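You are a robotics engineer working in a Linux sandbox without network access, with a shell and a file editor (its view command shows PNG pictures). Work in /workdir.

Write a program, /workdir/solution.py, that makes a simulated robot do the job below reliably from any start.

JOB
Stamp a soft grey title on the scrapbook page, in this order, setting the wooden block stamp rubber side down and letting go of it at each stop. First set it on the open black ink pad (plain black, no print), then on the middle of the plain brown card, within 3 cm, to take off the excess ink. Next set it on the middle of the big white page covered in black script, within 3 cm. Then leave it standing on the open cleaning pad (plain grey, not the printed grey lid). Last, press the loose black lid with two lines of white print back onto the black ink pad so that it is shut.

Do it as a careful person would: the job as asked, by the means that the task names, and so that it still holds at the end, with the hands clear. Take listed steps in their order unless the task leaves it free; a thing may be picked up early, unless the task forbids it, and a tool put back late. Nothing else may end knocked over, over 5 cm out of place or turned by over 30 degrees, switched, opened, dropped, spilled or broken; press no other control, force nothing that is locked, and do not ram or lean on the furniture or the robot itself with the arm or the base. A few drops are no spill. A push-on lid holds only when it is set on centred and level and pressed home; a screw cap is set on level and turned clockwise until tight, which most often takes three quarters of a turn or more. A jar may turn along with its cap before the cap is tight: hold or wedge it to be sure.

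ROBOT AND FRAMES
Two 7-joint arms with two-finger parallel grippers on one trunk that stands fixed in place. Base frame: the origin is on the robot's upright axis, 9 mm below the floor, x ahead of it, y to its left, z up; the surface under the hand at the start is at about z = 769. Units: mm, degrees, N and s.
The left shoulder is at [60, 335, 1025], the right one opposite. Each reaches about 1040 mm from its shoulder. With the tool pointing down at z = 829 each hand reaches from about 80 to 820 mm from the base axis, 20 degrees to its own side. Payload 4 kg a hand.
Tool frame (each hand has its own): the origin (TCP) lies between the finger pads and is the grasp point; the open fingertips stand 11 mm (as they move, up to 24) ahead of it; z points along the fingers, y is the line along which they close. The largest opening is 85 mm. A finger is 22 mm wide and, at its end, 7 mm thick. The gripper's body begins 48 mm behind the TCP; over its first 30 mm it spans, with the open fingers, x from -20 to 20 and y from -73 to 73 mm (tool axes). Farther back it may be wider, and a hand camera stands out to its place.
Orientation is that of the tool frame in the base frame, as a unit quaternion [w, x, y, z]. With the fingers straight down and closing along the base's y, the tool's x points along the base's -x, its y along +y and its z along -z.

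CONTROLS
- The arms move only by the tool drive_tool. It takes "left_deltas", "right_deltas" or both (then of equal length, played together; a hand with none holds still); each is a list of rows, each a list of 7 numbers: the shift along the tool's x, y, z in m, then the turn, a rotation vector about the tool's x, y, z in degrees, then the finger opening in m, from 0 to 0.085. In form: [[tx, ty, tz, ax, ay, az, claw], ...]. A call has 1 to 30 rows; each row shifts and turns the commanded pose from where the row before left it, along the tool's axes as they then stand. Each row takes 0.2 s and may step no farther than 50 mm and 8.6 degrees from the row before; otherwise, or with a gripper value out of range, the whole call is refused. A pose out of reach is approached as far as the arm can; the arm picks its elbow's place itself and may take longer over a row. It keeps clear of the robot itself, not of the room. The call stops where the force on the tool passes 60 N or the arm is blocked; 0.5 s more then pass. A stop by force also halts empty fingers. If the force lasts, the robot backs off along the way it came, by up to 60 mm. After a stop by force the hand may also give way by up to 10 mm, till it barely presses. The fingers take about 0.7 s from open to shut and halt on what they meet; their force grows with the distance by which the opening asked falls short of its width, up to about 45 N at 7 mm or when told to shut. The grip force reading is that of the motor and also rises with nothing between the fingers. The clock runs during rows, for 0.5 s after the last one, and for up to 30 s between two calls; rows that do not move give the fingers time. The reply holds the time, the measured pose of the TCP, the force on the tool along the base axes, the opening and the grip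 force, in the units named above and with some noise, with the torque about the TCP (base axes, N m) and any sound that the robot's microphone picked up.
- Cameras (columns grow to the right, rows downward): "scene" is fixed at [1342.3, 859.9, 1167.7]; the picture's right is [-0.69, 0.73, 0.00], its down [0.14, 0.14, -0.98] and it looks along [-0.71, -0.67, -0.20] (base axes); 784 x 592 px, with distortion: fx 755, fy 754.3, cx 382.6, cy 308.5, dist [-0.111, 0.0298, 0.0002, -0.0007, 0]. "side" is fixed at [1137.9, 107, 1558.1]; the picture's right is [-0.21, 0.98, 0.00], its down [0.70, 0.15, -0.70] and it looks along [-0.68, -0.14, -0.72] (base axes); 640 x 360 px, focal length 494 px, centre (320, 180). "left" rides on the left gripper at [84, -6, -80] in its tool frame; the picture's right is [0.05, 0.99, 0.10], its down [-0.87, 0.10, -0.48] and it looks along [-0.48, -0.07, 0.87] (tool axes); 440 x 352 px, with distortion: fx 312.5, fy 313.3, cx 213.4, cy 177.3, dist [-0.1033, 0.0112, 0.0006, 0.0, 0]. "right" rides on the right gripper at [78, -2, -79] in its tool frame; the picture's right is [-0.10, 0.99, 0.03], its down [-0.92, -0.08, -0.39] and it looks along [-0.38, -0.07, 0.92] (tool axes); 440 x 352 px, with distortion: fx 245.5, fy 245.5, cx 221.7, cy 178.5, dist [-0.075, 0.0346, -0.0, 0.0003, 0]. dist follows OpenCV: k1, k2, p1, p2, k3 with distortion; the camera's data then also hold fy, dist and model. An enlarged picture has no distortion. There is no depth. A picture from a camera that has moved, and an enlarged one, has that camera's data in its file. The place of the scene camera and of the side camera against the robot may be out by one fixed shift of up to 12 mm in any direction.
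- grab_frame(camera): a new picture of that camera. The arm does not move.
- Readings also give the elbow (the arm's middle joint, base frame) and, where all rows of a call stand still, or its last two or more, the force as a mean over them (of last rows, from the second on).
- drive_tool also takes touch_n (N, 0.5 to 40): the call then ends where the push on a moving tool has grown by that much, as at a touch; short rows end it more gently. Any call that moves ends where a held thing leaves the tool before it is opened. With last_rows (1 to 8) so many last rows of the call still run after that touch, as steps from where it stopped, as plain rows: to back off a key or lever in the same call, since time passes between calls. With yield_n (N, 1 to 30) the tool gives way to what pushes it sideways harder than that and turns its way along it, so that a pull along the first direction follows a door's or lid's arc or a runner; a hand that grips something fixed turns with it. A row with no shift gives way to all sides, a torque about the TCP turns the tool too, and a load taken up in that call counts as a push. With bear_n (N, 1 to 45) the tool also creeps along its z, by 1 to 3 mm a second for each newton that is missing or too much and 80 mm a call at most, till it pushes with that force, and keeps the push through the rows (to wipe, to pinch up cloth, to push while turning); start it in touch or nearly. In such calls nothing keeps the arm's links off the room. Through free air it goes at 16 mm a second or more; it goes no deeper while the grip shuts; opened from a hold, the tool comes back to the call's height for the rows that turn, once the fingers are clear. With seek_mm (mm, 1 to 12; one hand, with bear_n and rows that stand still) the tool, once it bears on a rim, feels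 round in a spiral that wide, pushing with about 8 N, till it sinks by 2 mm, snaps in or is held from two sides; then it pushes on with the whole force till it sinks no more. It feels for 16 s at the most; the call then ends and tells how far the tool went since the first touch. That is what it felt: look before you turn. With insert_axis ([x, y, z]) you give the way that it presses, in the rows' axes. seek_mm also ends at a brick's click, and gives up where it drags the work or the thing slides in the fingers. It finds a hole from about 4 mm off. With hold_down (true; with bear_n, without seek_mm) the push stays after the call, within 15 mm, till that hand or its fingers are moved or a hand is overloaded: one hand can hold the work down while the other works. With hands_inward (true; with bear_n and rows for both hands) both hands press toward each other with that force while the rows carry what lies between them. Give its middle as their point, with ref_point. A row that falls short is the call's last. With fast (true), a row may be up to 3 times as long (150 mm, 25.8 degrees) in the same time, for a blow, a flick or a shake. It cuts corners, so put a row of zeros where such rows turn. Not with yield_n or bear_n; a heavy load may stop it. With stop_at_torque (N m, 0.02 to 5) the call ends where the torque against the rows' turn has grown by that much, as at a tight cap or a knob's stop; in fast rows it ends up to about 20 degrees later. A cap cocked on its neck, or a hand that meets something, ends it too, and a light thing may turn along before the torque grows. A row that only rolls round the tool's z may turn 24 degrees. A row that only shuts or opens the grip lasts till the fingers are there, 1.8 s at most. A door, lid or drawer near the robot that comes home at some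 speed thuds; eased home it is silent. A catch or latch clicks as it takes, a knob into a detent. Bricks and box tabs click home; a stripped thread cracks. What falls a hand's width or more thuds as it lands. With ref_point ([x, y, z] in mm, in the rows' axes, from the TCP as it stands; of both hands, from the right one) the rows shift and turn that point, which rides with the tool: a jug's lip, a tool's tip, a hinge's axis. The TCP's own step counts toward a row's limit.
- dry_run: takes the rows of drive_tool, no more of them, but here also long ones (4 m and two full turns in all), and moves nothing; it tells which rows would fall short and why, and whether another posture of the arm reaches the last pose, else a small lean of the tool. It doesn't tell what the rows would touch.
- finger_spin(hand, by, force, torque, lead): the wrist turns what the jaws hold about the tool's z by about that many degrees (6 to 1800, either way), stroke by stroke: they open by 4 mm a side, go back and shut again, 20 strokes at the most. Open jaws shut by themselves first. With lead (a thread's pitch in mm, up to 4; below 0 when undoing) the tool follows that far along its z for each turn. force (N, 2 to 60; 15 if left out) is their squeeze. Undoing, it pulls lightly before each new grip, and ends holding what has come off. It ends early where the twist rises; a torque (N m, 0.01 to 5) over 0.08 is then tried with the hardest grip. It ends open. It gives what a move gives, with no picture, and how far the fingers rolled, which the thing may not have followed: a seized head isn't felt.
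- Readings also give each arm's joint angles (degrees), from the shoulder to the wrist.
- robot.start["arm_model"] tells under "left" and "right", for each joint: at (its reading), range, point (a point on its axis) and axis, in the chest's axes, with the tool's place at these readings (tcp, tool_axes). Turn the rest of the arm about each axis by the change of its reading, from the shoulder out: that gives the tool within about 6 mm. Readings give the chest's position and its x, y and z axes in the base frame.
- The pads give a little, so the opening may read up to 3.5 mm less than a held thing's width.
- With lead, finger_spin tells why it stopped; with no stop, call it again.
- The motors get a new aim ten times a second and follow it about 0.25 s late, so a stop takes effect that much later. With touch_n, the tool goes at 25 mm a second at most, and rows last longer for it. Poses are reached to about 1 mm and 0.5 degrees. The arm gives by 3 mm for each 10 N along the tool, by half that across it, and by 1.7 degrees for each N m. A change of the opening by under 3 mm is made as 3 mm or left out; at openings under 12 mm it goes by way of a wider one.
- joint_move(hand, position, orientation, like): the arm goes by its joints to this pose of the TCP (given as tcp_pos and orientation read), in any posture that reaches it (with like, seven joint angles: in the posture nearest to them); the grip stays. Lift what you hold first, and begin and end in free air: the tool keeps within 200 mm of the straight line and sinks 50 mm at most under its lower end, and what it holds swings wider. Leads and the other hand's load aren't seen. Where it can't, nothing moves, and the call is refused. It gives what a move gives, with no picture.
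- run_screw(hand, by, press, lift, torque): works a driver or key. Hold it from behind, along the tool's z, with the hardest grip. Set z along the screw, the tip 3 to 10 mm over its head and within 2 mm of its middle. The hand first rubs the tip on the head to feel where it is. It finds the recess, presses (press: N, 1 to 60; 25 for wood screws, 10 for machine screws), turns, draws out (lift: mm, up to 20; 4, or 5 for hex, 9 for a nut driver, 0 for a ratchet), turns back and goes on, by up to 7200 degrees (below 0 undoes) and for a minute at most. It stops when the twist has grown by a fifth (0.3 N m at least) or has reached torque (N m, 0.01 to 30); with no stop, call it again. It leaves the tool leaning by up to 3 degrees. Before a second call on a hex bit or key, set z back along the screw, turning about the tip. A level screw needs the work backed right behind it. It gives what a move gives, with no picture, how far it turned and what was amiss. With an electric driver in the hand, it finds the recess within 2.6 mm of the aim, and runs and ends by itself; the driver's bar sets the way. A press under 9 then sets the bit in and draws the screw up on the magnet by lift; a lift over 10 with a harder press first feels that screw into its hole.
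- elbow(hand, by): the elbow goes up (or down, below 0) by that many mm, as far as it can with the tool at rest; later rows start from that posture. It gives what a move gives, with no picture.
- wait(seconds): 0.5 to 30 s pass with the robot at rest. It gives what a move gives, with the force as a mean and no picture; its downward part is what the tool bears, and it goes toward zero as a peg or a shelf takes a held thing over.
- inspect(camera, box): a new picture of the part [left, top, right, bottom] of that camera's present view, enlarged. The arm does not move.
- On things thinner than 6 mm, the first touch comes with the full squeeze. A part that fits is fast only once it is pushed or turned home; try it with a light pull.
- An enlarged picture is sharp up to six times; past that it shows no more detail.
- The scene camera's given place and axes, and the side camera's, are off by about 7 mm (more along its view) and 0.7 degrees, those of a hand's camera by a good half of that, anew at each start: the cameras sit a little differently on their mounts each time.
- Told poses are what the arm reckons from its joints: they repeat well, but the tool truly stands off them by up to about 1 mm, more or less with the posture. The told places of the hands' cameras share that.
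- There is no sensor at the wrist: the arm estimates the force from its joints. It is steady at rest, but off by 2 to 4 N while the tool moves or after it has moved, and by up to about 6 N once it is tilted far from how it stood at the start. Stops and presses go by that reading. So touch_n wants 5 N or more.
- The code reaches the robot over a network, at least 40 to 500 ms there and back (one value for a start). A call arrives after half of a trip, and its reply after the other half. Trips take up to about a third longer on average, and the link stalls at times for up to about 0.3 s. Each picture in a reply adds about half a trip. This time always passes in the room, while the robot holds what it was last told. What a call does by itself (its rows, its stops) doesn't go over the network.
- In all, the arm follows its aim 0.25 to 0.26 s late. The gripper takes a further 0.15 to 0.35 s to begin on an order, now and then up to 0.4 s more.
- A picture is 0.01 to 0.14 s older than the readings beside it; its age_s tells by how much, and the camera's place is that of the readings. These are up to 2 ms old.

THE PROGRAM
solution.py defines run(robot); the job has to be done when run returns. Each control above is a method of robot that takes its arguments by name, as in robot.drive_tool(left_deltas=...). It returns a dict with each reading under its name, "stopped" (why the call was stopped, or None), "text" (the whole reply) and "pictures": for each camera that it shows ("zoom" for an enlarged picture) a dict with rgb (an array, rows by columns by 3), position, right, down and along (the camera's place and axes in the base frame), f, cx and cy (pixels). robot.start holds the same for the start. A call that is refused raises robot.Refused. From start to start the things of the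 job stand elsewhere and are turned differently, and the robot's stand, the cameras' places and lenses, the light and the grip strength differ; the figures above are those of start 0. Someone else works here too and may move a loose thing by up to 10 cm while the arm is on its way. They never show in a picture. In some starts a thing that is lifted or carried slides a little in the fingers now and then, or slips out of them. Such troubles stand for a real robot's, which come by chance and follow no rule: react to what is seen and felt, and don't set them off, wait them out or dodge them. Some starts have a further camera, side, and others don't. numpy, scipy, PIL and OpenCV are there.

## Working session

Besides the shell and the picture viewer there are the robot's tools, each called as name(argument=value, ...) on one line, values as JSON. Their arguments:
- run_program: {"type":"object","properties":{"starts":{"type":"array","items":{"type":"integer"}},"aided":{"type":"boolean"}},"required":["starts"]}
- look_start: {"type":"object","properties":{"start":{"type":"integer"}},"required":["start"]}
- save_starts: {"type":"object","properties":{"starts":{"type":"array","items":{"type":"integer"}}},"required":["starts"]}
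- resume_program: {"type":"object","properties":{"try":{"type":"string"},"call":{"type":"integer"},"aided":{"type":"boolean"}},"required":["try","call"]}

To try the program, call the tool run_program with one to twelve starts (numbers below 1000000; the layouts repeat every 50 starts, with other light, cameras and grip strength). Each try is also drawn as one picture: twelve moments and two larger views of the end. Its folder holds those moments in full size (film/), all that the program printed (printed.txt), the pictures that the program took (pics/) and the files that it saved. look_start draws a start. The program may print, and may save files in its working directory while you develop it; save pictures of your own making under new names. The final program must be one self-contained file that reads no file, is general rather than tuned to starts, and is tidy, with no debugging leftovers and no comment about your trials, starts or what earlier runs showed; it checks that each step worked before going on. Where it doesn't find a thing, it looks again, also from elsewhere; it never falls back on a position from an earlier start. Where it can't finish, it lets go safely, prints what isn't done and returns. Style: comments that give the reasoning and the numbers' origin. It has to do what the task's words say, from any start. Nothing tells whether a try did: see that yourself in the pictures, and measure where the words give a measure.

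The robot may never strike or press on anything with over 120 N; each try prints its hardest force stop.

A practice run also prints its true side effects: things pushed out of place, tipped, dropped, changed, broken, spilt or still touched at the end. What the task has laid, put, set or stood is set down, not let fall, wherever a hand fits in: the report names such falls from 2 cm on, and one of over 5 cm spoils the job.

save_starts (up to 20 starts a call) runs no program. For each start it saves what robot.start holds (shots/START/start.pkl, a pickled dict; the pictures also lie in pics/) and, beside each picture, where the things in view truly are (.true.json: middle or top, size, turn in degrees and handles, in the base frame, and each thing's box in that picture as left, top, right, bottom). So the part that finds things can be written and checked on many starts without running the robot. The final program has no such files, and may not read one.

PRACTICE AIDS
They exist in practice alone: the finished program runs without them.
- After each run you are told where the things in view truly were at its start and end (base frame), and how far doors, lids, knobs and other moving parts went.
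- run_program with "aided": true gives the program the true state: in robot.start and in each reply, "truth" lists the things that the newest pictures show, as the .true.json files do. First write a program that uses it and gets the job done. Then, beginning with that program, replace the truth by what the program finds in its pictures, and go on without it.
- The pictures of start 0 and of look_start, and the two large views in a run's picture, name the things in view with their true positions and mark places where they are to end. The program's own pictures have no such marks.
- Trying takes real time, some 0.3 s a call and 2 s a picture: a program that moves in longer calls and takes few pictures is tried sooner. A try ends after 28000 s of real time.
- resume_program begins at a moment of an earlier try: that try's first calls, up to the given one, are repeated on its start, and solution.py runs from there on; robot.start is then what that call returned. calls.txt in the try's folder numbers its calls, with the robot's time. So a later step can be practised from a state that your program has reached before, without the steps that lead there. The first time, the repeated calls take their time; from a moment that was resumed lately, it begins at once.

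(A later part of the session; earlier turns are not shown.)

```bash
cd /workdir && sed -n 1,480p main.py
```

```text
"""Ink a block stamp, blot it, stamp the page, leave it on the cleaning pad, shut the ink pad.

Both hand cameras survey the table and are calibrated on the script page, which also gives
the table's height. Things are told apart by size, colour and print, and each is looked at
again just before it is taken or something is set on it. The stamp is let go at every stop,
and pressed once with the fingertips where it is to take or give ink. The lid is hooked over
the pad's rim, let go and pressed until it snaps. Each step is checked by camera; after a
slip, a fall or a moved thing, the robot looks again and repeats the step.

Units are mm, degrees and N, in the base frame unless said otherwise.
"""
from collections import Counter, namedtuple
from dataclasses import dataclass
from itertools import product

import cv2
import numpy as np
from scipy.ndimage import gaussian_filter1d
from scipy.optimize import least_squares
from scipy.signal import find_peaks
from scipy.spatial.transform import Rotation

UP = np.array([0.0, 0.0, 1.0])
TABLE_ABOUT = 769   # from the robot's description; good to 1 cm, so only a first guess
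OPEN = 85           # the largest opening
TOUCH = 6           # N; the force estimate is off by up to 4 N while the arm moves
CLOSE = 130         # TCP height for close looks: the fingertips pass over a mug of 10 cm
WIDE = 230          # TCP height for searching: over everything, and shows 15 cm all round
SURVEY = 290        # TCP height at which four pictures cover one arm's half of the table
LEVEL = 5           # a tilt that is seen from above counts from here on; less may be noise
TRIES = 10          # for each step; a slip or a moved thing uses up one


class Retry(Exception):
    """This try of a step failed; look again and start the step over."""


class GiveUp(Exception):
    """The job can't be finished."""


# ---------------------------------------------------------------- geometry

def wrap(angle, period=360):
    return (angle + period / 2) % period - period / 2


def rotation(vector):
    return Rotation.from_rotvec(vector, degrees=True).as_matrix()


def rotation_vector(matrix):
    return Rotation.from_matrix(matrix).as_rotvec(degrees=True)


def turn(yaw):
    return rotation(UP * yaw)


def heading(vector):
    return np.degrees(np.arctan2(vector[1], vector[0]))


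def tilt(axes):
    return np.degrees(np.arccos(min(1, axes[2, 2])))


def apart(a, b):
    """Level distance."""
    return np.linalg.norm((a - b)[..., :2], axis=-1)


def tool_axes(yaw, lean):
    """Fingers down, their tips leaning toward the heading `yaw`, the camera on that side."""
    return turn(yaw) @ rotation([0, -lean, 0]) @ np.diag([1.0, -1.0, -1.0])


def tool_yaw(axes):
    return wrap(heading(axes[:, 1]) + 90)


def fingertip(width):
    """How far the tips stand ahead of the TCP: 57 mm links swing them from 11 to 24 mm."""
    return np.sqrt(57.15 ** 2 - (width / 2 - 5) ** 2) - 32.6


def grid(centre, axes, size, step):
    """Points `step` apart over a rectangle, with its middle in the middle of the array."""
    u, v = np.meshgrid(*(np.arange(-n, n + 1) * step
                         for n in (int(round(side / step / 2)) for side in size[:2])))
    return centre + u[..., None] * axes[:, 0] + v[..., None] * axes[:, 1]


def corners(top, axes, size, margin=0):
    """The corners of a box that is given by the middle of its top face."""
    x, y = size[0] / 2 + margin, size[1] / 2 + margin
    return top + np.array(list(product((-x, x), (-y, y), (0, -size[2])))) @ axes.T


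@dataclass(eq=False)
class Thing:
    """What a thing looks like, and where it was last seen."""
    name: str
    size: tuple              # length, width, height; some percent off does no harm
    tone: tuple = None       # lightness, warmth and tint against white (see TONE)
    spread: tuple = None     # how far light and camera may shift each of these
    least: float = 0         # lowest score of `spot` that counts as seeing it
    lines: int = 0           # lines of print on top
    ink: float = 0           # least log contrast of a line; below 0 for dark print
    top: np.ndarray = None   # middle of its top face
    axes: np.ndarray = None  # x along its length, z out of its top face
    face: object = None      # its print as learned here, by which it is followed

    @property
    def yaw(self):
        return heading(self.axes[:, 0])


# ---------------------------------------------------------------- pictures

# Log RGB to lightness (green), warmth (red over blue) and tint (purple over green).
TONE = np.array([[0, 1, 0], [1, 0, -1], [1, -2, 1]], np.float32)


def camera_axes(picture):
    return np.array([picture[key] for key in ("right", "down", "along")]).T


class View:
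    """A picture of a hand's camera, with the fingers masked out."""

    def __init__(self, hand, picture):
        self.hand, self.picture = hand, picture
        self.rgb = np.asarray(picture["rgb"], np.float32) + 8  # 8 keeps grain out of the logs
        self.grey = np.log(self.rgb.mean(2))
        self.free = np.ones(self.grey.shape, np.float32)
        inner, tip = hand.width / 2, fingertip(hand.width)
        finger = [(14, inner, tip + 3), (14, inner + 11, tip + 3),
                  (14, inner, -30), (14, inner + 22, -30)]
        knuckle = [(20, inner, tip - 38), (20, inner + 28, tip - 38), (20, 0, -50), (20, 75, -50)]
        for part, side in product((finger, knuckle), (-1, 1)):
            points = [(x * face, y * side, z) for x, y, z in part for face in (-1, 1)]
            self.hide(hand.tcp + np.array(points) @ hand.axes.T)

    def camera(self, mount=None):
        """Place and axes of the camera: the told ones, corrected for how it sits."""
        mount = self.hand.mount if mount is None else mount
        told = camera_axes(self.picture)
        return self.picture["position"] + told @ mount[:3], told @ rotation(mount[3:])

    def rays(self, points):
        place, axes = self.camera()
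        return (points - place) @ axes

    def pixel_size(self, point):
        return max(self.rays(point)[2], 1) / self.picture["f"]

    def project(self, points):
        pic, rays = self.picture, self.rays(points)
        x, y = (rays[..., i] / np.maximum(rays[..., 2], 1) for i in (0, 1))
        k1, k2, p1, p2, k3 = pic.get("dist", np.zeros(5))
        r = np.minimum(x * x + y * y, 2)  # past the corners the lens model would fold back
        radial = 1 + r * (k1 + r * (k2 + r * k3))
        u = x * radial + 2 * p1 * x * y + p2 * (r + 2 * x * x)
        v = y * radial + 2 * p2 * x * y + p1 * (r + 2 * y * y)
        # cx and cy count from the picture's corner, OpenCV from the first pixel's middle.
        return np.stack([pic["cx"] + pic["f"] * u,
                         pic["cy"] + pic.get("fy", pic["f"]) * v], -1) - 0.5

    def hide(self, points):
        pixels = np.clip(self.project(points), -5000, 5000).astype(np.int32)
        cv2.fillConvexPoly(self.free, cv2.convexHull(pixels), 0)

    def sample(self, image, points):
        """The image's values at a grid of points in space, and which of them are in sight."""
        pixels = self.project(points).astype(np.float32)
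        return (cv2.remap(image, pixels, None, cv2.INTER_LINEAR, borderMode=cv2.BORDER_REPLICATE),
                cv2.remap(self.free, pixels, None, cv2.INTER_LINEAR) > 0.99)

    def field(self):
        """Middle and radius of the part of the table that is in the picture."""
        (place, axes), pic, (rows, columns) = self.camera(), self.picture, self.grey.shape
        rays = np.array([((u - pic["cx"]) / pic["f"], (v - pic["cy"]) / pic["f"], 1)
                         for u in (0, columns) for v in (0, rows)]) @ axes.T
        ends = place + rays * (self.hand.table - place[2]) / np.minimum(rays[:, 2:], -0.6)
        middle = np.r_[ends.mean(0)[:2], self.hand.table]
        return middle, min(apart(ends, middle).max(), 500)

    def colours(self):
        """Log RGB against the light table and paper, which takes out exposure and colour cast."""
        pixels = cv2.blur(self.rgb, (3, 3))[self.free > 0]
        whiteness = pixels.min(1)
        low, high = np.percentile(whiteness, [80, 95])  # the top 5 % may be glare
        return np.log(self.rgb / np.median(pixels[(whiteness >= low) & (whiteness <= high)], 0))


def blur(image, sigma):
    return cv2.GaussianBlur(image, (0, 0), max(sigma, 0.3))


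def turned(image, yaw):
    """A square map as seen in axes that are turned by `yaw` about its middle."""
    n = len(image)
    return cv2.warpAffine(image, cv2.getRotationMatrix2D((n // 2, n // 2), yaw, 1), (n, n))


def best_match(image, patch):
    """Correlation of a patch at its best place, and that place from the image's middle."""
    scores = cv2.matchTemplate(image, patch, cv2.TM_CCORR)
    rows, columns = scores.shape
    own = np.square(patch).sum() + 1e-6
    energy = cv2.sqrBoxFilter(image, -1, patch.shape[::-1], anchor=(0, 0), normalize=False)
    scores /= np.sqrt(own * np.maximum(energy[:rows, :columns], own / 5))  # blank matches nothing
    _, score, _, (x, y) = cv2.minMaxLoc(scores)
    if not (0 < x < columns - 1 and 0 < y < rows - 1):
        return 0, np.zeros(3)
    dx, dy = ((a - c) / (2 * (a - 2 * b + c) - 1e-9)  # top of the parabola through three values
              for a, b, c in (scores[y, x - 1:x + 2], scores[y - 1:y + 2, x]))
    return score, np.array([x + dx - columns // 2, y + dy - rows // 2, 0])


def window(image, row, column, half):
    return image[row - half:row + half + 1, column - half:column + half + 1]


class TableMap:
    """Several views laid onto the table: where there is script, and where clutter."""
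    STEP = 2.5

    def __init__(self, views):
        self.middle = np.mean([view.field()[0] for view in views], 0)
        points = grid(self.middle, np.eye(3), (1600, 1600), self.STEP)
        script, self.clutter, count = np.zeros((3, *points.shape[:2]), np.float32)
        for view in views:
            pixel = view.pixel_size(view.field()[0])
            box = (int(18 / pixel) | 1,) * 2  # a little more than a line of script
            tone = blur(view.colours(), 1.2 / pixel) @ TONE.T
            paper = cv2.morphologyEx(tone[..., 0], cv2.MORPH_CLOSE, np.ones(box))
            pale = (paper > -0.9) & (cv2.blur(np.hypot(tone[..., 1], tone[..., 2]), box) < 0.2)
            inked = cv2.blur(np.float32(paper - tone[..., 0] > 0.1), box) > 0.3
            found, seen = view.sample(np.float32(np.dstack([pale & inked, ~pale])), points)
            script += found[..., 0] * seen
            self.clutter = np.maximum(self.clutter, found[..., 1] * seen)
            count += seen
        self.script = np.where(count > 0, script / np.maximum(count, 1), np.float32(0.4))
        bare = cv2.blur(self.clutter + self.script, (int(65 / self.STEP),) * 2) < 0.02
        self.bare = list(points[::12, ::12][bare[::12, ::12]])  # room for the stamp, 3 cm apart
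        self.clutter = cv2.blur(self.clutter, (int(90 / self.STEP),) * 2)  # a wrist's width

    def clutter_at(self, points):
        n = len(self.clutter)
        index = np.clip((points - self.middle) / self.STEP + n // 2, 0, n - 1).astype(int)
        return self.clutter[index[..., 1], index[..., 0]]

    def find(self, page):
        """Put the page on the square with the most script in it and the least around it."""
        n, side = len(self.script), int(page.size[0] / self.STEP) | 1
        around, best = side + 16, (0,)
        for yaw in range(-45, 45, 3):
            image = turned(self.script, yaw)
            inner, outer = (cv2.boxFilter(image, -1, (k, k), normalize=False)
                            for k in (side, around))
            _, score, _, (x, y) = cv2.minMaxLoc(
                inner / side ** 2 - 0.5 * (outer - inner) / (around ** 2 - side ** 2))
            best = max(best, (score, yaw, x - n // 2, y - n // 2))
        if best[0] < page.least:
            return False
        page.axes = turn(best[1])
        page.top = self.middle + page.axes @ [*best[2:], 0] * self.STEP
        return True


def fit_mount(hand, views, middle):
    """Find how the camera sits and how high the table is: only with both right does the
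    script land on the same place of the table in all views. True if it then does."""
    step, half = 0.8, 22  # patches of 36 mm hold parts of two or three lines
    for reach in (25, 5, 4):  # at first 20 mm, for 1 cm of height and the mount's error
        points = grid(np.r_[middle[:2], hand.table], np.eye(3), (400, 400), step)
        flat = [view.sample(view.grey, points) for view in views]
        (first, first_seen), *others = [(blur(g, 1) - blur(g, 6), seen) for g, seen in flat]
        pairs = []
        for view, (image, seen) in zip(views[1:], others):
            matches = []
            for at in product(range(50, len(points) - 50, 25), repeat=2):
                patch = window(first, *at, half)
                if window(seen & first_seen, *at, half).all() and np.median(abs(patch)) > 0.03:
                    score, shift = best_match(window(image, *at, half + reach), patch)
                    if score > 0.7:
                        matches.append((points[at], points[at] + shift * step))
            if len(matches) >= 10:
                here, there = np.swapaxes(matches, 0, 1)
                pairs.append((view, views[0].rays(here), view.rays(there)))
        if len(pairs) < 5:
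            return False

        def land(view, rays, x):
            place, axes = view.camera(x[:6])
            rays = rays @ axes.T
            return (place + rays * (x[6] - place[2]) / rays[:, 2:])[:, :2].ravel()

        def gaps(x):  # the last two terms hold the mount near its stated 4 mm and 0.4 degrees
            return np.concatenate([land(views[0], a, x) - land(view, b, x) for view, a, b in pairs]
                                  + [x[:3] / 8, x[3:6] / 0.8])

        fit = least_squares(gaps, np.r_[hand.mount, hand.table], f_scale=0.5,
                            loss="soft_l1" if reach > 5 else "cauchy")
        hand.mount, hand.table = fit.x[:6], fit.x[6]
    return np.median(abs(fit.fun)) < 0.6 and abs(hand.table - TABLE_ABOUT) < 35


def spot(view, things):
    """For each thing, the places in the view that look like it: (score, top, axes), best first.

    The score is the strength of a rectangle's four edges times how well its inside has the
    thing's colour. A hidden part counts as a weak edge and as a middling colour.
    """
    step = 2.0
    middle, radius = view.field()
    camera = view.camera()[0]
    points = grid(middle, np.eye(3), (2 * radius, 2 * radius), step)
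    image, seen = view.sample(blur(view.colours(), 0.4 * step / view.pixel_size(middle)), points)
    n, likeness, scale = len(image), {}, {}
    for thing in things:
        scale[thing] = 1 / (1 - thing.size[2] / (camera - middle)[2])  # a raised top looks larger
        off = np.square((image @ TONE.T - thing.tone) / thing.spread)
        like = np.where(seen, np.exp(-0.5 * np.square(off).sum(2)), 0.4)
        if thing.top is not None:  # at its known place, allow for the arm's shadow on it
            local = (camera + (points - camera) / scale[thing] - thing.top) @ thing.axes
            like = np.maximum(like, 0.8 * (2 * abs(local) < thing.size)[..., :2].all(2))
        likeness[thing] = np.float32(like)
    seen = cv2.erode(np.uint8(seen), np.ones((3, 3)))
    across, along = np.array([-0.5, -0.5, 0, 0.5, 0.5]), np.ones(7) / 7
    found = {thing: [] for thing in things}
    for yaw in range(0, 90, 5):
        colours, visible, edges = turned(image, yaw), turned(seen, yaw) > 0, []
        for kernels in ((across, along), (along, across)):
            change = np.sqrt(cv2.transform(cv2.sepFilter2D(colours, -1, *kernels) ** 2,
                                           np.ones((1, 3))))
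            edges.append(np.where(visible, change / (change + 0.4), np.float32(0.1)))
        for thing, quarter in product(things, (0, 1)):
            a, b = (int(round(thing.size[i] * scale[thing] / step / 2))
                    for i in (quarter, 1 - quarter))
            ex, ey = cv2.blur(edges[0], (1, 2 * b - 3)), cv2.blur(edges[1], (2 * a - 3, 1))
            sides = np.roll(ex, a, 1) * np.roll(ex, -a, 1) * np.roll(ey, b, 0) * np.roll(ey, -b, 0)
            scores = (np.sqrt(np.sqrt(abs(sides)))
                      * cv2.blur(turned(likeness[thing], yaw), (2 * a - 1, 2 * b - 1)))
            for _ in range(3):
                _, score, _, (x, y) = cv2.minMaxLoc(scores)
                cv2.circle(scores, (x, y), min(a, b), 0, -1)
                place = middle + turn(yaw) @ [x - n // 2, y - n // 2, 0] * step
                found[thing].append((score, camera + (place - camera) / scale[thing],
                                     turn(yaw + 90 * quarter)))
    return {thing: distinct(found[thing], thing) for thing in things}


def distinct(places, thing):
    """The best of each cluster of places; half the needed score is still worth a better look."""
    kept = []
    for place in sorted(places, key=lambda place: -place[0]):
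        if place[0] > thing.least / 2 and all(apart(place[1], other[1]) > 35 for other in kept):
            kept.append(place)
    return kept


def spot_fallen(hand, stamp, near):
    """The stamp where it has fallen near that place, as a Thing with y toward its rubber; or None.

    Its wood is as brown as the card, so go by the rubber, which has over twice as much red as
    green: a strip of 3 mm along the wood, or a whole face where the stamp lies on its back.
    Inked, that face is black, but so are shadows; it counts only where no red is found.
    """
    view = hand.zoom(hand.look(), corners(near, turn(tool_yaw(hand.axes)), (220, 220, 0)))
    light, warmth, tint = cv2.split(blur(view.colours(), 0.6) @ TONE.T)
    red = np.clip(np.minimum((warmth + tint - 0.6) / 0.5, tint / 0.3), 0, 1)
    black = np.float32((light < -1.3) & (warmth < 0.2))
    brown = (light > -1.3) & (warmth > 0.25) & (tint < 0.1)

    def share(image, x, y, columns, rows):
        return np.roll(cv2.blur(image, (columns, rows)), (-y, -x), (0, 1))

    (length, width, height), best, fallen = stamp.size, 0.4, None
    for size, colour in (((length, height, width), red), ((width, height, length), red),
                         (stamp.size, red), (stamp.size, black)):
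        if fallen and colour is black:
            break
        middle, span = np.r_[near[:2], hand.table + size[2]], size[0] - 3
        points = grid(middle, np.eye(3), (240, 240), 1)
        image, seen = view.sample(np.dstack([colour, brown]), points)
        seen &= apart(points, middle) < 120  # farther off, scraps of red paper could pass for it
        for yaw in range(0, 360, 4):
            rubber, wood = cv2.split(turned(image * seen[..., None], yaw))
            other = turned(np.float32(seen), yaw) - rubber
            if size == stamp.size:
                y, rows, scores = 0, width - 3, share(other, 0, width // 2 + 2, span, 3)
            else:
                y, rows, scores = height // 2 - 2, 3, share(wood, 0, -2, span, height - 7)
            scores *= share(rubber, 0, y, span, rows) * share(other, 0, y - rows // 2 - 4, span, 3)
            for end in (-1, 1):
                scores *= share(other, end * (span // 2 + 4), y, 5, rows)
            _, score, _, at = cv2.minMaxLoc(scores)
            if score > best:
                top = middle + turn(yaw) @ np.r_[np.subtract(at, len(wood) // 2), 0]
                best, fallen = score, Thing(stamp.name, size, top=top, axes=turn(yaw))
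    return fallen


def print_fits(view, thing, top, axes, contrast=1.0):
    """Whether the face has as many lines of print as the thing; that tells pads from lids."""
    dark = thing.ink < 0  # the stamp's word fills its top; on the others, keep off the rim
    size = np.subtract(thing.size[:2], (8, 1) if dark else (16, 11))
    grey, seen = view.sample(view.grey, grid(top, axes, size, 0.5))
    grey = blur(-grey if dark else grey, 1.2)
    strokes = cv2.morphologyEx(grey, cv2.MORPH_TOPHAT, np.ones((27, 1))) * seen  # under 14 mm tall
    by_row = gaussian_filter1d(np.percentile(strokes, 80, axis=1), 3)
    lines = find_peaks(by_row, prominence=0, distance=20)[1]["prominences"]
    if lines.max(initial=0) < abs(thing.ink) * (contrast if thing.lines else 1):
        return thing.lines == 0
    return thing.lines == (lines > lines.max() / 4).sum()  # glare may wash out one of them


def outline(view, top, axes, size, sign, reach=4.0):
    """Fit a rectangle of about the given size to the edges near it; gives its top and axes.

    sign is 1 where it gets lighter outward, -1 darker, 0 for any change of colour. Opposite
    edges are sought as a pair, or a shadow beside one would pass for it. With sign 1 the walls
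    are as dark as the top, so where the camera sees a wall, the edge is at its foot.
    """
    step, camera = 0.1, view.camera()[0]
    image = blur(np.log(view.rgb + 12), 0.8)
    if sign < 0:  # nothing lighter than the inside counts, or a gleam on a rim would make an edge
        inside = view.sample(image, grid(top, axes, np.divide(size, 1.3), 2))[0]
        image = np.minimum(image, np.median(inside, (0, 1)))
    play, n = int(0.02 * size[0] / step), int(reach / step)  # sizes may be 4 % off
    for turns in (np.arange(-4, 4.1, 1), np.arange(-0.6, 0.61, 0.15)):
        fits = []
        for trial in (axes @ turn(angle) for angle in turns):
            sides = []
            for k in range(4):
                side = trial @ turn(90 * k)
                middle = top + side[:, 0] * size[k % 2] / 2
                if sign > 0 and (camera - middle) @ side[:, 0] > 0:
                    middle = middle - side[:, 2] * size[2]
                strip = (2 * (n + play) * step, 0.8 * size[1 - k % 2])  # the corners are round
                values, seen = view.sample(image, grid(middle, side, strip, step))
                change = ((np.gradient(values, axis=1) * seen[..., None]).sum(0)
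                          / np.maximum(seen.sum(0), len(seen) / 3)[:, None])
                edge = sign * change.sum(1) if sign else np.linalg.norm(change, axis=1)
                sides.append(np.log(np.maximum(edge, 0) + 0.02))  # four faint beat three strong
            for grown in range(2 * play + 1):
                part = slice(grown, grown + 2 * n + 1)
                pairs = [sides[k][part] + sides[k + 2][part][::-1] for k in (0, 1)]
                shift = np.r_[np.argmax(pairs, 1) - n, 0] * step
                fits.append((np.max(pairs, 1).sum(), top + trial @ shift, trial))
        _, top, axes = max(fits, key=lambda fit: fit[0])
    return top, axes


class Face:
    """The print on a thing's top, learned from one view to find the thing in others."""
    COARSE, FINE = 0.8, 0.25

    def __init__(self, view, thing, size):
        self.size, self.sign = np.array(size, float), np.sign(thing.ink).item()
        self.scale = 1.0  # true size over learned size, which is true distance over measured one
        self.coarse = self.strokes(view, thing.top, thing.axes, size, self.COARSE)
        self.fine = self.strokes(view, thing.top, thing.axes, size, self.FINE)

    def strokes(self, view, top, axes, size, step):
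        """Only what is as thin as print, at even contrast: edges and shadows drop out."""
        grey, seen = view.sample(blur(view.grey, 0.5 * step / view.pixel_size(top)),
                                 grid(top, axes, size, step))
        pen = np.ones((int(2 / step + 5) | 1,) * 2)  # 2 mm for a stroke, and five steps of blur
        ink = cv2.morphologyEx(blur(self.sign * grey, 1), cv2.MORPH_TOPHAT, pen)
        ink = blur(ink, 0.7) - blur(ink, 4)
        return ink / np.sqrt(blur(ink ** 2, 6) + 0.04 ** 2) * seen  # grain stays under 0.04

    def search(self, view, top, axes, reach, turns):
        """The best (correlation, top, axes) within the plane of the given pose."""
        span = 2 * reach + np.linalg.norm(self.size)
        image, fits = self.strokes(view, top, axes, (span, span), self.COARSE), []
```

```bash
cd /workdir && sed -n 480,930p main.py
```

```text
        image, fits = self.strokes(view, top, axes, (span, span), self.COARSE), []
        for angle in turns:
            score, shift = best_match(turned(image, angle), self.coarse)
            trial = axes @ turn(angle)
            fits.append((score, top + trial @ shift * self.COARSE, trial))
        return max(fits, key=lambda fit: fit[0])

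    def refine(self, view, top, axes):
        """From a pose within 3 mm, (correlation, top, axes) with the height and the tilt."""
        step, half = self.FINE, 16  # patches of 8 mm, about one letter
        local = grid(np.zeros(3), np.eye(3), self.size, step)
        rows, columns = self.fine.shape
        inked = [at for at in product(range(half, rows - half, 8), range(half, columns - half, 8))
                 if window(self.fine, *at, half).std() > 0.55]
        camera, normal = view.camera()[0], axes[:, 2]
        top = camera + (top - camera) / self.scale
        for reach in (12, 6, 3, 3):
            image = self.strokes(view, top, axes, self.size + 2 * reach * step, step)
            marks, places = [], []
            for i, j in inked:
                score, shift = best_match(window(image, i + reach, j + reach, half + reach),
                                          window(self.fine, i, j, half))
                if score > 0.6:
                    marks.append(local[i, j])
                    places.append(top + axes @ (local[i, j] + shift * step))
            if len(marks) < 10:
                return 0, top, axes
            seen = view.rays(np.array(places))

            def gaps(x):
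                trial = rotation(x[3:]) @ axes
                rays = view.rays(top + x[:3] + np.array(marks) @ trial.T)
                # Seen from straight above a slight tilt hardly shows, so lean on the expected one.
                return np.r_[(rays * seen[:, 2:] / rays[:, 2:] - seen)[:, :2].ravel(),
                             trial[:, 2] - normal]

            x = least_squares(gaps, np.zeros(6), loss="soft_l1", f_scale=0.1).x
            top, axes = top + x[:3], rotation(x[3:]) @ axes
        image = self.strokes(view, top, axes, self.size, step)
        score = cv2.matchTemplate(image, self.fine, cv2.TM_CCOEFF_NORMED)[0, 0]
        return score, camera + (top - camera) * self.scale, axes

    def settle(self, view, top, z):
        """Where a known height tells the distance better than the print's size, go by that."""
        camera = view.camera()[0]
        ratio = (z - camera[2]) / (top[2] - camera[2])
        self.scale *= ratio
        return camera + (top - camera) * ratio


# ---------------------------------------------------------------- one arm

class Hand:
    # The arm's links as its model gives them: shoulder to elbow, to wrist, to TCP.
    UPPER, FORE, TOOL = 420.0, 314.0, 309.5
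    EASY = [-40, 15, -10, 90, 0, 65, 30]  # joint angles: elbow up, the rolling joints near zero

    def __init__(self, robot, name):
        self.robot, self.name = robot, name
        self.side = 1 if name == "left" else -1
        self.shoulder = np.array([60, 335 * self.side, 1025.0])
        self.opening = OPEN
        self.mount, self.table = np.zeros(6), TABLE_ABOUT
        self.holds = None  # the width of what is held
        self.heard = ""
        self.note(robot.start)
        picture = robot.start["pictures"][name]
        self.eye = self.axes.T @ (picture["position"] - self.tcp)  # the camera in the tool's frame
        self.eye_axes = self.axes.T @ camera_axes(picture)

    def note(self, reply):
        self.tcp, orientation, self.force, self.width, self.joints = (
            np.float64(reply[f"{self.name}_{key}"])
            for key in ("tcp_pos", "orientation", "force", "width", "joint angles"))
        self.axes = Rotation.from_quat(np.roll(orientation, -1)).as_matrix()
        self.heard += str(reply.get("heard") or "")

    def strain(self, tcp, yaw, lean):
        """How awkward a pose is: about 0 if easy, inf if out of reach. Takes arrays of angles."""
        y, t = np.broadcast_arrays(np.radians(yaw), np.radians(lean))
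        along = np.stack([np.sin(t) * np.cos(y), np.sin(t) * np.sin(y), -np.cos(t)], -1)
        wrist = tcp - self.TOOL * along - self.shoulder
        reach = np.linalg.norm(wrist, axis=-1)
        twist = abs(yaw - heading(tcp - self.shoulder))
        # With the elbow up, the triangle of the links gives the forearm's slope. A tool in line
        # with the forearm is singular: the wrist flips there, and runs into its limits later.
        cosine = (self.FORE ** 2 + reach ** 2 - self.UPPER ** 2) / (2 * self.FORE * reach)
        slope = np.arccos(np.clip(cosine, -1, 1)) - np.arcsin(wrist[..., 2] / reach)
        swing = y - np.arctan2(wrist[..., 1], wrist[..., 0])
        bend = np.degrees(np.arccos(np.cos(slope) * np.sin(t) * np.cos(swing)
                                    + np.sin(slope) * np.cos(t)))
        cost = ((np.maximum(reach - 680, 0) / 15) ** 2 + (np.maximum(340 - reach, 0) / 30) ** 2
                + (np.maximum(22 - bend, 0) / 9) ** 2 + (twist / 70) ** 4)
        # The elbow's range of 2 to 145 degrees spans 243 to 734 mm; keep inside that.
        return np.where((reach > 275) & (reach < 726) & (twist < 110), cost, np.inf)

    def drive(self, rows, **guard):
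        """Play rows; gives why they were stopped, or None."""
        for first in range(0, len(rows), 30):
            deltas = {f"{self.name}_deltas": rows[first:first + 30]}
            reply = self.robot.drive_tool(**deltas, **guard)
            self.note(reply)
            if self.holds and self.width < self.holds - 5:  # the pads give by 3.5 mm at most
                self.holds = None
                raise Retry("it slipped out of the fingers")
            if reply["stopped"] or "a touch in row" in reply["text"]:
                return reply["stopped"] or "a touch"
        return None

    def rows(self, tcp, axes, step, ease):
        """Rows along a straight line. The heading turns by way of the front; from straight
        back, it goes the way that unwinds the last joint."""
        bias = 5 * self.side * np.sign(self.joints[6])
        swing = wrap(tool_yaw(axes) + bias) - wrap(tool_yaw(self.axes) + bias)
        rest = rotation_vector((turn(swing) @ self.axes).T @ axes)
        # Eased rows peak at 1.5 times their mean, and a row may turn by 8.6 degrees.
        count = int(max(np.linalg.norm(tcp - self.tcp) / step,
                        (abs(swing) + np.linalg.norm(rest)) / 5.5)) + 1
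        rows, place, frame = [], self.tcp, self.axes
        for t in np.arange(1, count + 1) / count:
            t = t * t * (3 - 2 * t) if ease else t
            new_place = self.tcp + (tcp - self.tcp) * t
            new_frame = turn(swing * t) @ self.axes @ rotation(rest * t)
            rows.append(np.r_[frame.T @ (new_place - place) / 1000,
                              rotation_vector(frame.T @ new_frame), self.opening / 1000].tolist())
            place, frame = new_place, new_frame
        return rows

    def still(self, count):
        return [[0.0] * 6 + [float(self.opening) / 1000]] * count

    def go(self, tcp, axes=None, step=30, within=3):
        """Move through free air, correcting until it is that near. True if it got there."""
        axes = self.axes if axes is None else axes
        for _ in range(4):
            stopped = self.drive(self.rows(tcp, axes, step, True) + self.still(2))
            if stopped and "left the tool" not in stopped:
                raise Retry(f"the {self.name} arm was stopped on its way")
            if np.linalg.norm(tcp - self.tcp) < within:
                break
        return np.linalg.norm(tcp - self.tcp) < 3 and tilt(self.axes.T @ axes) < 2

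    def reach(self, tcp, axes):
        """Go slowly, and about as near as the arm can."""
        if not self.go(tcp, axes, step=14, within=1.2):
            raise Retry(f"the {self.name} arm doesn't reach the place")

    def lower(self, z, step=1.2, force=TOUCH):
        """Go down to a height, or until something is touched. True if it was."""
        tcp = np.r_[self.tcp[:2], z]
        return bool(self.drive(self.rows(tcp, self.axes, step, False), touch_n=force))

    def rise(self, height):
        if self.tcp[2] < self.table + height - 5:
            self.go(np.r_[self.tcp[:2], self.table + height], step=15)

    def open(self, width):
        self.opening = min(width, OPEN)
        self.drive(self.still(3))

    def viewpoint(self, point, height, axes):
        """The TCP at that height from which the camera looks straight at the point."""
        eye, gaze = axes @ self.eye, axes @ self.eye_axes[:, 2]
        return point - eye - gaze * (point[2] - self.table - height - eye[2]) / gaze[2]

    def aim(self, point, height, twist=0, lean=25):
        """Point the camera at a point from the easy pose nearest to the one wished for.
        The camera is tilted by about 25 degrees, so with that lean it looks straight down."""
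        options = []
        for share, angle in product(np.linspace(0, 1, 8), range(-10, 71, 5)):
            yaw = heading(point - self.shoulder) + twist * share
            axes = tool_axes(yaw, angle)
            tcp = self.viewpoint(point, height, axes)
            wish = ((angle - lean) / 15) ** 2 + (twist * (1 - share) / 25) ** 2
            options.append((wish + 2 * self.strain(tcp, yaw, angle), tcp, axes))
        cost, tcp, axes = min(options, key=lambda option: option[0])
        if np.isfinite(cost):
            self.rise(height)
            self.opening = OPEN  # shut fingers would stand in the middle of the picture
            self.go(tcp, axes)

    def look(self):
        picture = self.robot.grab_frame(camera=self.name)["pictures"][self.name]
        # The arm may have settled a little since its last reading; the camera's place tells.
        self.axes = Rotation.from_matrix(camera_axes(picture) @ self.eye_axes.T).as_matrix()
        self.tcp = picture["position"] - self.axes @ self.eye
        return View(self, picture)

    def zoom(self, view, points):
        """An enlarged picture of the part of the present view that holds these points."""
        whole = np.array(view.grey.shape[::-1])
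        pixels = np.clip(view.project(points), 0, whole)
        size = whole * np.clip((np.ptp(pixels, axis=0) / whole).max(), 1 / 6, 1)  # sharp up to 6x
        corner = np.clip((pixels.min(0) + pixels.max(0) - size) / 2, 0, whole - size)
        box = [int(round(value)) for value in (*corner, *(corner + size))]
        return View(self, self.robot.inspect(camera=self.name, box=box)["pictures"]["zoom"])

    def rest(self):
        """Go high and to its own side, out of the other arm's way, and untwist the arm there."""
        place, axes = np.array([500, 540 * self.side, TABLE_ABOUT + SURVEY]), tool_axes(0, 15)
        if np.linalg.norm(self.tcp - place) > 10:
            self.rise(WIDE)
            self.go(place, axes)
        if self.twisted():
            orientation = np.roll(Rotation.from_matrix(axes).as_quat(), 1)
            try:
                self.note(self.robot.joint_move(hand=self.name, position=place.tolist(),
                                                orientation=orientation.tolist(), like=self.EASY))
            except self.robot.Refused:
                pass  # it still works as it is, with less room to turn

    def twisted(self):
        """Whether a rolling joint has used up more than half of its 175 degrees."""
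        return abs(self.joints[2::2]).max() > 100


# ---------------------------------------------------------------- the job

# quarter: the hand's heading less the thing's, in quarter turns; an odd one grips its length.
Plan = namedtuple("Plan", "cost hand quarter lean")


class Job:
    def __init__(self, robot):
        self.robot = robot
        self.hands = [Hand(robot, name) for name in ("left", "right")]
        # Craft sizes: 3 x 2 inch pads, a 4 x 3 inch card, a 12 inch page. Against white, black
        # shows about a fifth as bright (log -1.6) and grey felt half (-0.6); wood and kraft
        # paper have 1.5 times as much red as blue (0.4 to 0.5). The glossy lid varies the most.
        self.stamp = Thing("stamp", (44, 24, 26), (-0.15, 0.38, -0.15), (0.3, 0.17, 0.18),
                           least=0.18, lines=1, ink=-0.2)
        self.pad = Thing("ink pad", (74, 50, 12), (-1.6, 0, 0), (0.6, 0.27, 0.2),
                         least=0.45, ink=0.14)
        self.lid = Thing("black lid", (79, 55, 8), (-1.3, 0, 0), (1.0, 0.27, 0.2),
                         least=0.35, lines=2, ink=0.5)
        self.card = Thing("brown card", (102, 76, 0), (-0.45, 0.48, -0.1), (0.35, 0.18, 0.18),
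                          least=0.3, ink=0.08)
        self.cleaner = Thing("cleaning pad", (73, 49, 12), (-0.6, -0.1, 0), (0.3, 0.18, 0.18),
                             least=0.3, ink=0.06)
        self.page = Thing("page", (305, 305, 0), least=0.7, ink=-1)
        self.blocks = [self.card, self.cleaner, self.lid, self.pad, self.stamp]
        self.stops = [self.pad, self.card, self.page, self.cleaner]
        self.tried = Counter()  # the grips tried in this step; a new try prefers another
        self.blank = None       # the page's middle before the title
        self.map = None
        self.leads = {}  # for each thing, the places where the last survey may have seen it

    # ------------------------------------------------------------ finding things

    def use(self, hand):
        """Clear the other arm away; only one works over the table at a time."""
        for other in self.hands:
            if other is not hand or hand.twisted():
                other.rest()
        return hand

    def nearest_hand(self, point):
        """The hand with the shorter way: its reach counts, and a little where it now is."""
        return self.use(min(self.hands, key=lambda hand: apart(hand.shoulder, point)
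                            + 0.3 * apart(hand.tcp, point)))

    def survey(self, shift):
        views = []
        for hand in self.hands:
            self.use(hand).rise(WIDE)
            for x, y, lean in ((500, 470, 25), (500, 150, 25), (760, 150, 36), (760, 470, 36)):
                hand.go(np.array([x + shift, y * hand.side + shift, hand.table + SURVEY]),
                        tool_axes(0, lean))
                views.append(hand.look())
        return views

    def note_leads(self, views):
        places = {thing: [] for thing in self.blocks}
        for view in views:
            for thing, found in spot(view, self.blocks).items():
                # From this far, glare or blur may hide the print, so it only ranks the places.
                for score, top, axes in found:
                    fits = print_fits(view, thing, top, axes, contrast=0.4)
                    places[thing].append((score * (1 if fits else 0.6), top))
        self.leads = {thing: [top for _, top in distinct(places[thing], thing)[:4]]
                      for thing in self.blocks}

    def calibrate(self, hand, survey):
        """Look at the script from many sides. Turns show the camera's offset, leans tell it
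        from the table's height, and the far-apart survey views show its roll."""
        self.use(hand)
        toward = (hand.shoulder - self.page.top) * [1, 1, 0]
        distance = np.linalg.norm(toward)
        point = self.page.top + toward / distance * np.clip(distance - 560, -60, 90)  # easy reach
        views = []
        for twist, lean in ((0, 25), (-70, 5), (-60, 45), (0, -10), (60, 45), (70, 5), (0, 15)):
            hand.aim(point, CLOSE if views else 200, twist, lean)  # the first overlaps all others
            views.append(hand.look())
        if fit_mount(hand, views + [view for view in survey if view.hand is hand], point):
            return True
        hand.mount, hand.table = np.zeros(6), TABLE_ABOUT
        return False

    def look_round(self, page):
        """Map the table with calibrated cameras; if that fails, from other places."""
        for shift in (0, 60, -60):
            views = self.survey(shift)
            if TableMap(views).find(page) and all(self.calibrate(h, views) for h in self.hands):
                self.map = TableMap(views)
                return self.note_leads(views)
        raise GiveUp("the page wasn't seen well enough to calibrate the cameras on it")

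    def get_ready(self):
        for hand in self.hands:
            hand.rest()
        self.persist(self.look_round, self.page)
        for thing in [self.page] + self.blocks:
            self.persist(self.search, thing)
        self.map.bare.append(self.stamp.top - UP * self.stamp.size[2])  # once it is taken
        self.blank = self.persist(self.ink_on_page, self.page)

    def search_page(self):
        """Measure the page from over its corners, and learn the script in its middle."""
        page = self.page
        for shift in (None, None, 0, 60):
            if shift is not None:
                TableMap(self.survey(shift)).find(page)
            hand, before, views = self.nearest_hand(page.top), page.top, []
            for k in range(4):
                hand.aim(before + page.axes @ turn(90 * k) @ [70, 70, 0], SURVEY)
                views.append(hand.look())
            if TableMap(views).find(page) and apart(page.top, before) < 40:
                page.face = Face(views[-1], page, (110, 110))
                return hand
        raise GiveUp("the page wasn't found")

    def search(self, thing, *places):
        """Find a thing where it may be, or else all over the table. Gives the hand that sees it."""
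        if thing is self.page:
            return self.search_page()
        places = [*places, thing.top] if thing.top is not None else self.leads[thing]
        for shift in (None, 60, -60):
            if shift is not None:
                self.note_leads(self.survey(shift))
                places = self.leads[thing]
            # Glare and the arm's shadow move with the camera, so look from three sides.
            for offset, place in product(([0, 0, 0], [80, 30, 0], [-80, -30, 0]), places):
                hand = self.nearest_hand(place)
                hand.aim(place + offset, WIDE)
                if self.see(hand, thing):
                    return hand
                if thing is self.stamp and shift is None and self.stand_up(hand, place):
                    raise Retry("it had fallen over")
        raise GiveUp(f"the {thing.name} wasn't found")

    def see(self, hand, thing, cover=None):
        """Look for a thing from where the hand is, and note its pose. cover: what may hide it."""
        def uncovered(view):
            if cover:
                view.hide(corners(cover.top, cover.axes, cover.size, 2))
            return view

        view = uncovered(hand.look())
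        if thing.face:
            return self.follow(view, thing)
        for score, top, axes in spot(view, [thing])[thing][:4]:
            moved = np.inf if thing.top is None else apart(thing.top, top)
            if score < thing.least and moved > 6:  # a weak match counts just where it lay before
                continue
            close = uncovered(hand.zoom(view, corners(top, axes, thing.size, 9)))
            in_sight = close.sample(close.grey, grid(top, axes, thing.size, 2))[1].mean()
            # Near its old place it needn't look plain: the card gets printed on, and the shadow
            # of what stands on a pad would pass for print.
            if thing is self.card:
                known = moved < 30 or moved < 130 and in_sight > 0.6
            else:
                known = moved < 30 and cover and apart(cover.top, top) < 30
            if known or in_sight > 0.8 and print_fits(close, thing, top, axes):
                thing.top, thing.axes = self.measure(close, thing, top, axes)
                if thing.lines:
                    thing.face = Face(close, thing, np.round(np.multiply(thing.size[:2], 0.85)))
                return True
        return False

    def measure(self, view, thing, top, axes):
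        if thing in (self.pad, self.cleaner):
            # The raised felt has a dark seam all round, where no cast shadow can mislead.
            return outline(view, top, axes, (70, 46, 0), -1)
        return outline(view, top, axes, thing.size, 1 if thing is self.lid else 0)

    def follow(self, view, thing):
        """Find a thing by its learned print."""
        if thing is self.page:
            # Its words repeat, so a wrong place can match by 0.5; the right one does by 0.8.
            turns = np.arange(-9, 10, 1.5)
            score, top, axes = thing.face.search(view, thing.top, thing.axes, 25, turns)
            if score > 0.6:
                thing.top, thing.axes = np.r_[top[:2], view.hand.table], axes
            return score > 0.6
        middle, radius = view.field()
        score, top, axes = max(
            (thing.face.search(view, middle + UP * (thing.size[2] + under), np.eye(3),
                               min(radius, 260) - 30, range(0, 360, 5))
             for under in (0, self.pad.size[2])), key=lambda fit: fit[0])
        if score < 0.5:
            return False
        close = view.hand.zoom(view, corners(top, axes, thing.size, 5))
        score, top, axes = thing.face.refine(close, top, axes)
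        if score < 0.55:  # the page's script can pass the coarse match, but not the fine one
            return False
        for under in (0, self.pad.size[2]) if thing is self.stamp else (0,):
            z = view.hand.table + under + thing.size[2]
            if abs(top[2] - z) < 4.5 and tilt(axes) < LEVEL:
                top, axes = thing.face.settle(view, top, z), turn(heading(axes[:, 0]))
        thing.top, thing.axes = top, axes
        return True

    def check(self, hand, thing):
        """Look closely at a thing that the hand has just left."""
        hand.rise(CLOSE)
        hand.opening = OPEN
        for ahead in (0, 35, -35):
            point = thing.top + turn(tool_yaw(hand.axes)) @ [ahead, 0, 0]
            hand.go(hand.viewpoint(point, CLOSE, hand.axes))
            if self.see(hand, thing):
                return
        raise Retry(f"the {thing.name} isn't where it was left")

    # ------------------------------------------------------------ choosing a grip

    def effort(self, hand, point, yaw, lean):
        """Strain of working at a point, more where a leaning hand lies low over clutter."""
        back = -np.stack([np.cos(np.radians(yaw)), np.sin(np.radians(yaw)), 0 * yaw], -1)
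        slope = np.radians(max(lean, 1))
        low = (90 + 45 / np.sin(slope)) * np.tan(slope)  # so far back it is under a mug's height
        clutter = sum(self.map.clutter_at(point + back * way) for way in np.arange(80, low, 30))
        return hand.strain(point + UP * 25, yaw, lean) + 1.5 * clutter

    def crowded(self, thing, quarter):
        """Whether an open finger would come down on a pad or the lid beside the thing."""
        half = thing.size[1 - quarter % 2] / 2
        tips = [(x, side * (half + y), 0) for x, y, side in product((-12, 0, 12), (4, 18), (-1, 1))]
        tips = thing.top + np.array(tips) @ turn(thing.yaw + 90 * quarter).T
        return any((2 * abs((tips - other.top) @ other.axes) - 5 < other.size)[:, :2].all(1).any()
                   for other in (self.pad, self.cleaner, self.lid)
                   if other is not thing and other.top[2] > thing.top[2] - thing.size[2] + 4)

    def way_to_set(self, hand, thing, target, quarter, lean):
        """The cost and the hand's heading of the best way to set the thing on the target."""
        angles = np.arange(0, 360, 180 if thing is self.lid else 10)
        yaws = wrap(target.yaw + angles + 90 * quarter)
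        costs = (self.effort(hand, target.top, yaws, lean)
                 + ((yaws - wrap(thing.yaw + 90 * quarter)) / 150) ** 2)
        if target.size[2]:  # lengthwise, the stamp has the most felt around it
            costs += np.minimum((wrap(angles, 180) / 30) ** 2, 4)
        return costs.min(), yaws[costs.argmin()]
```

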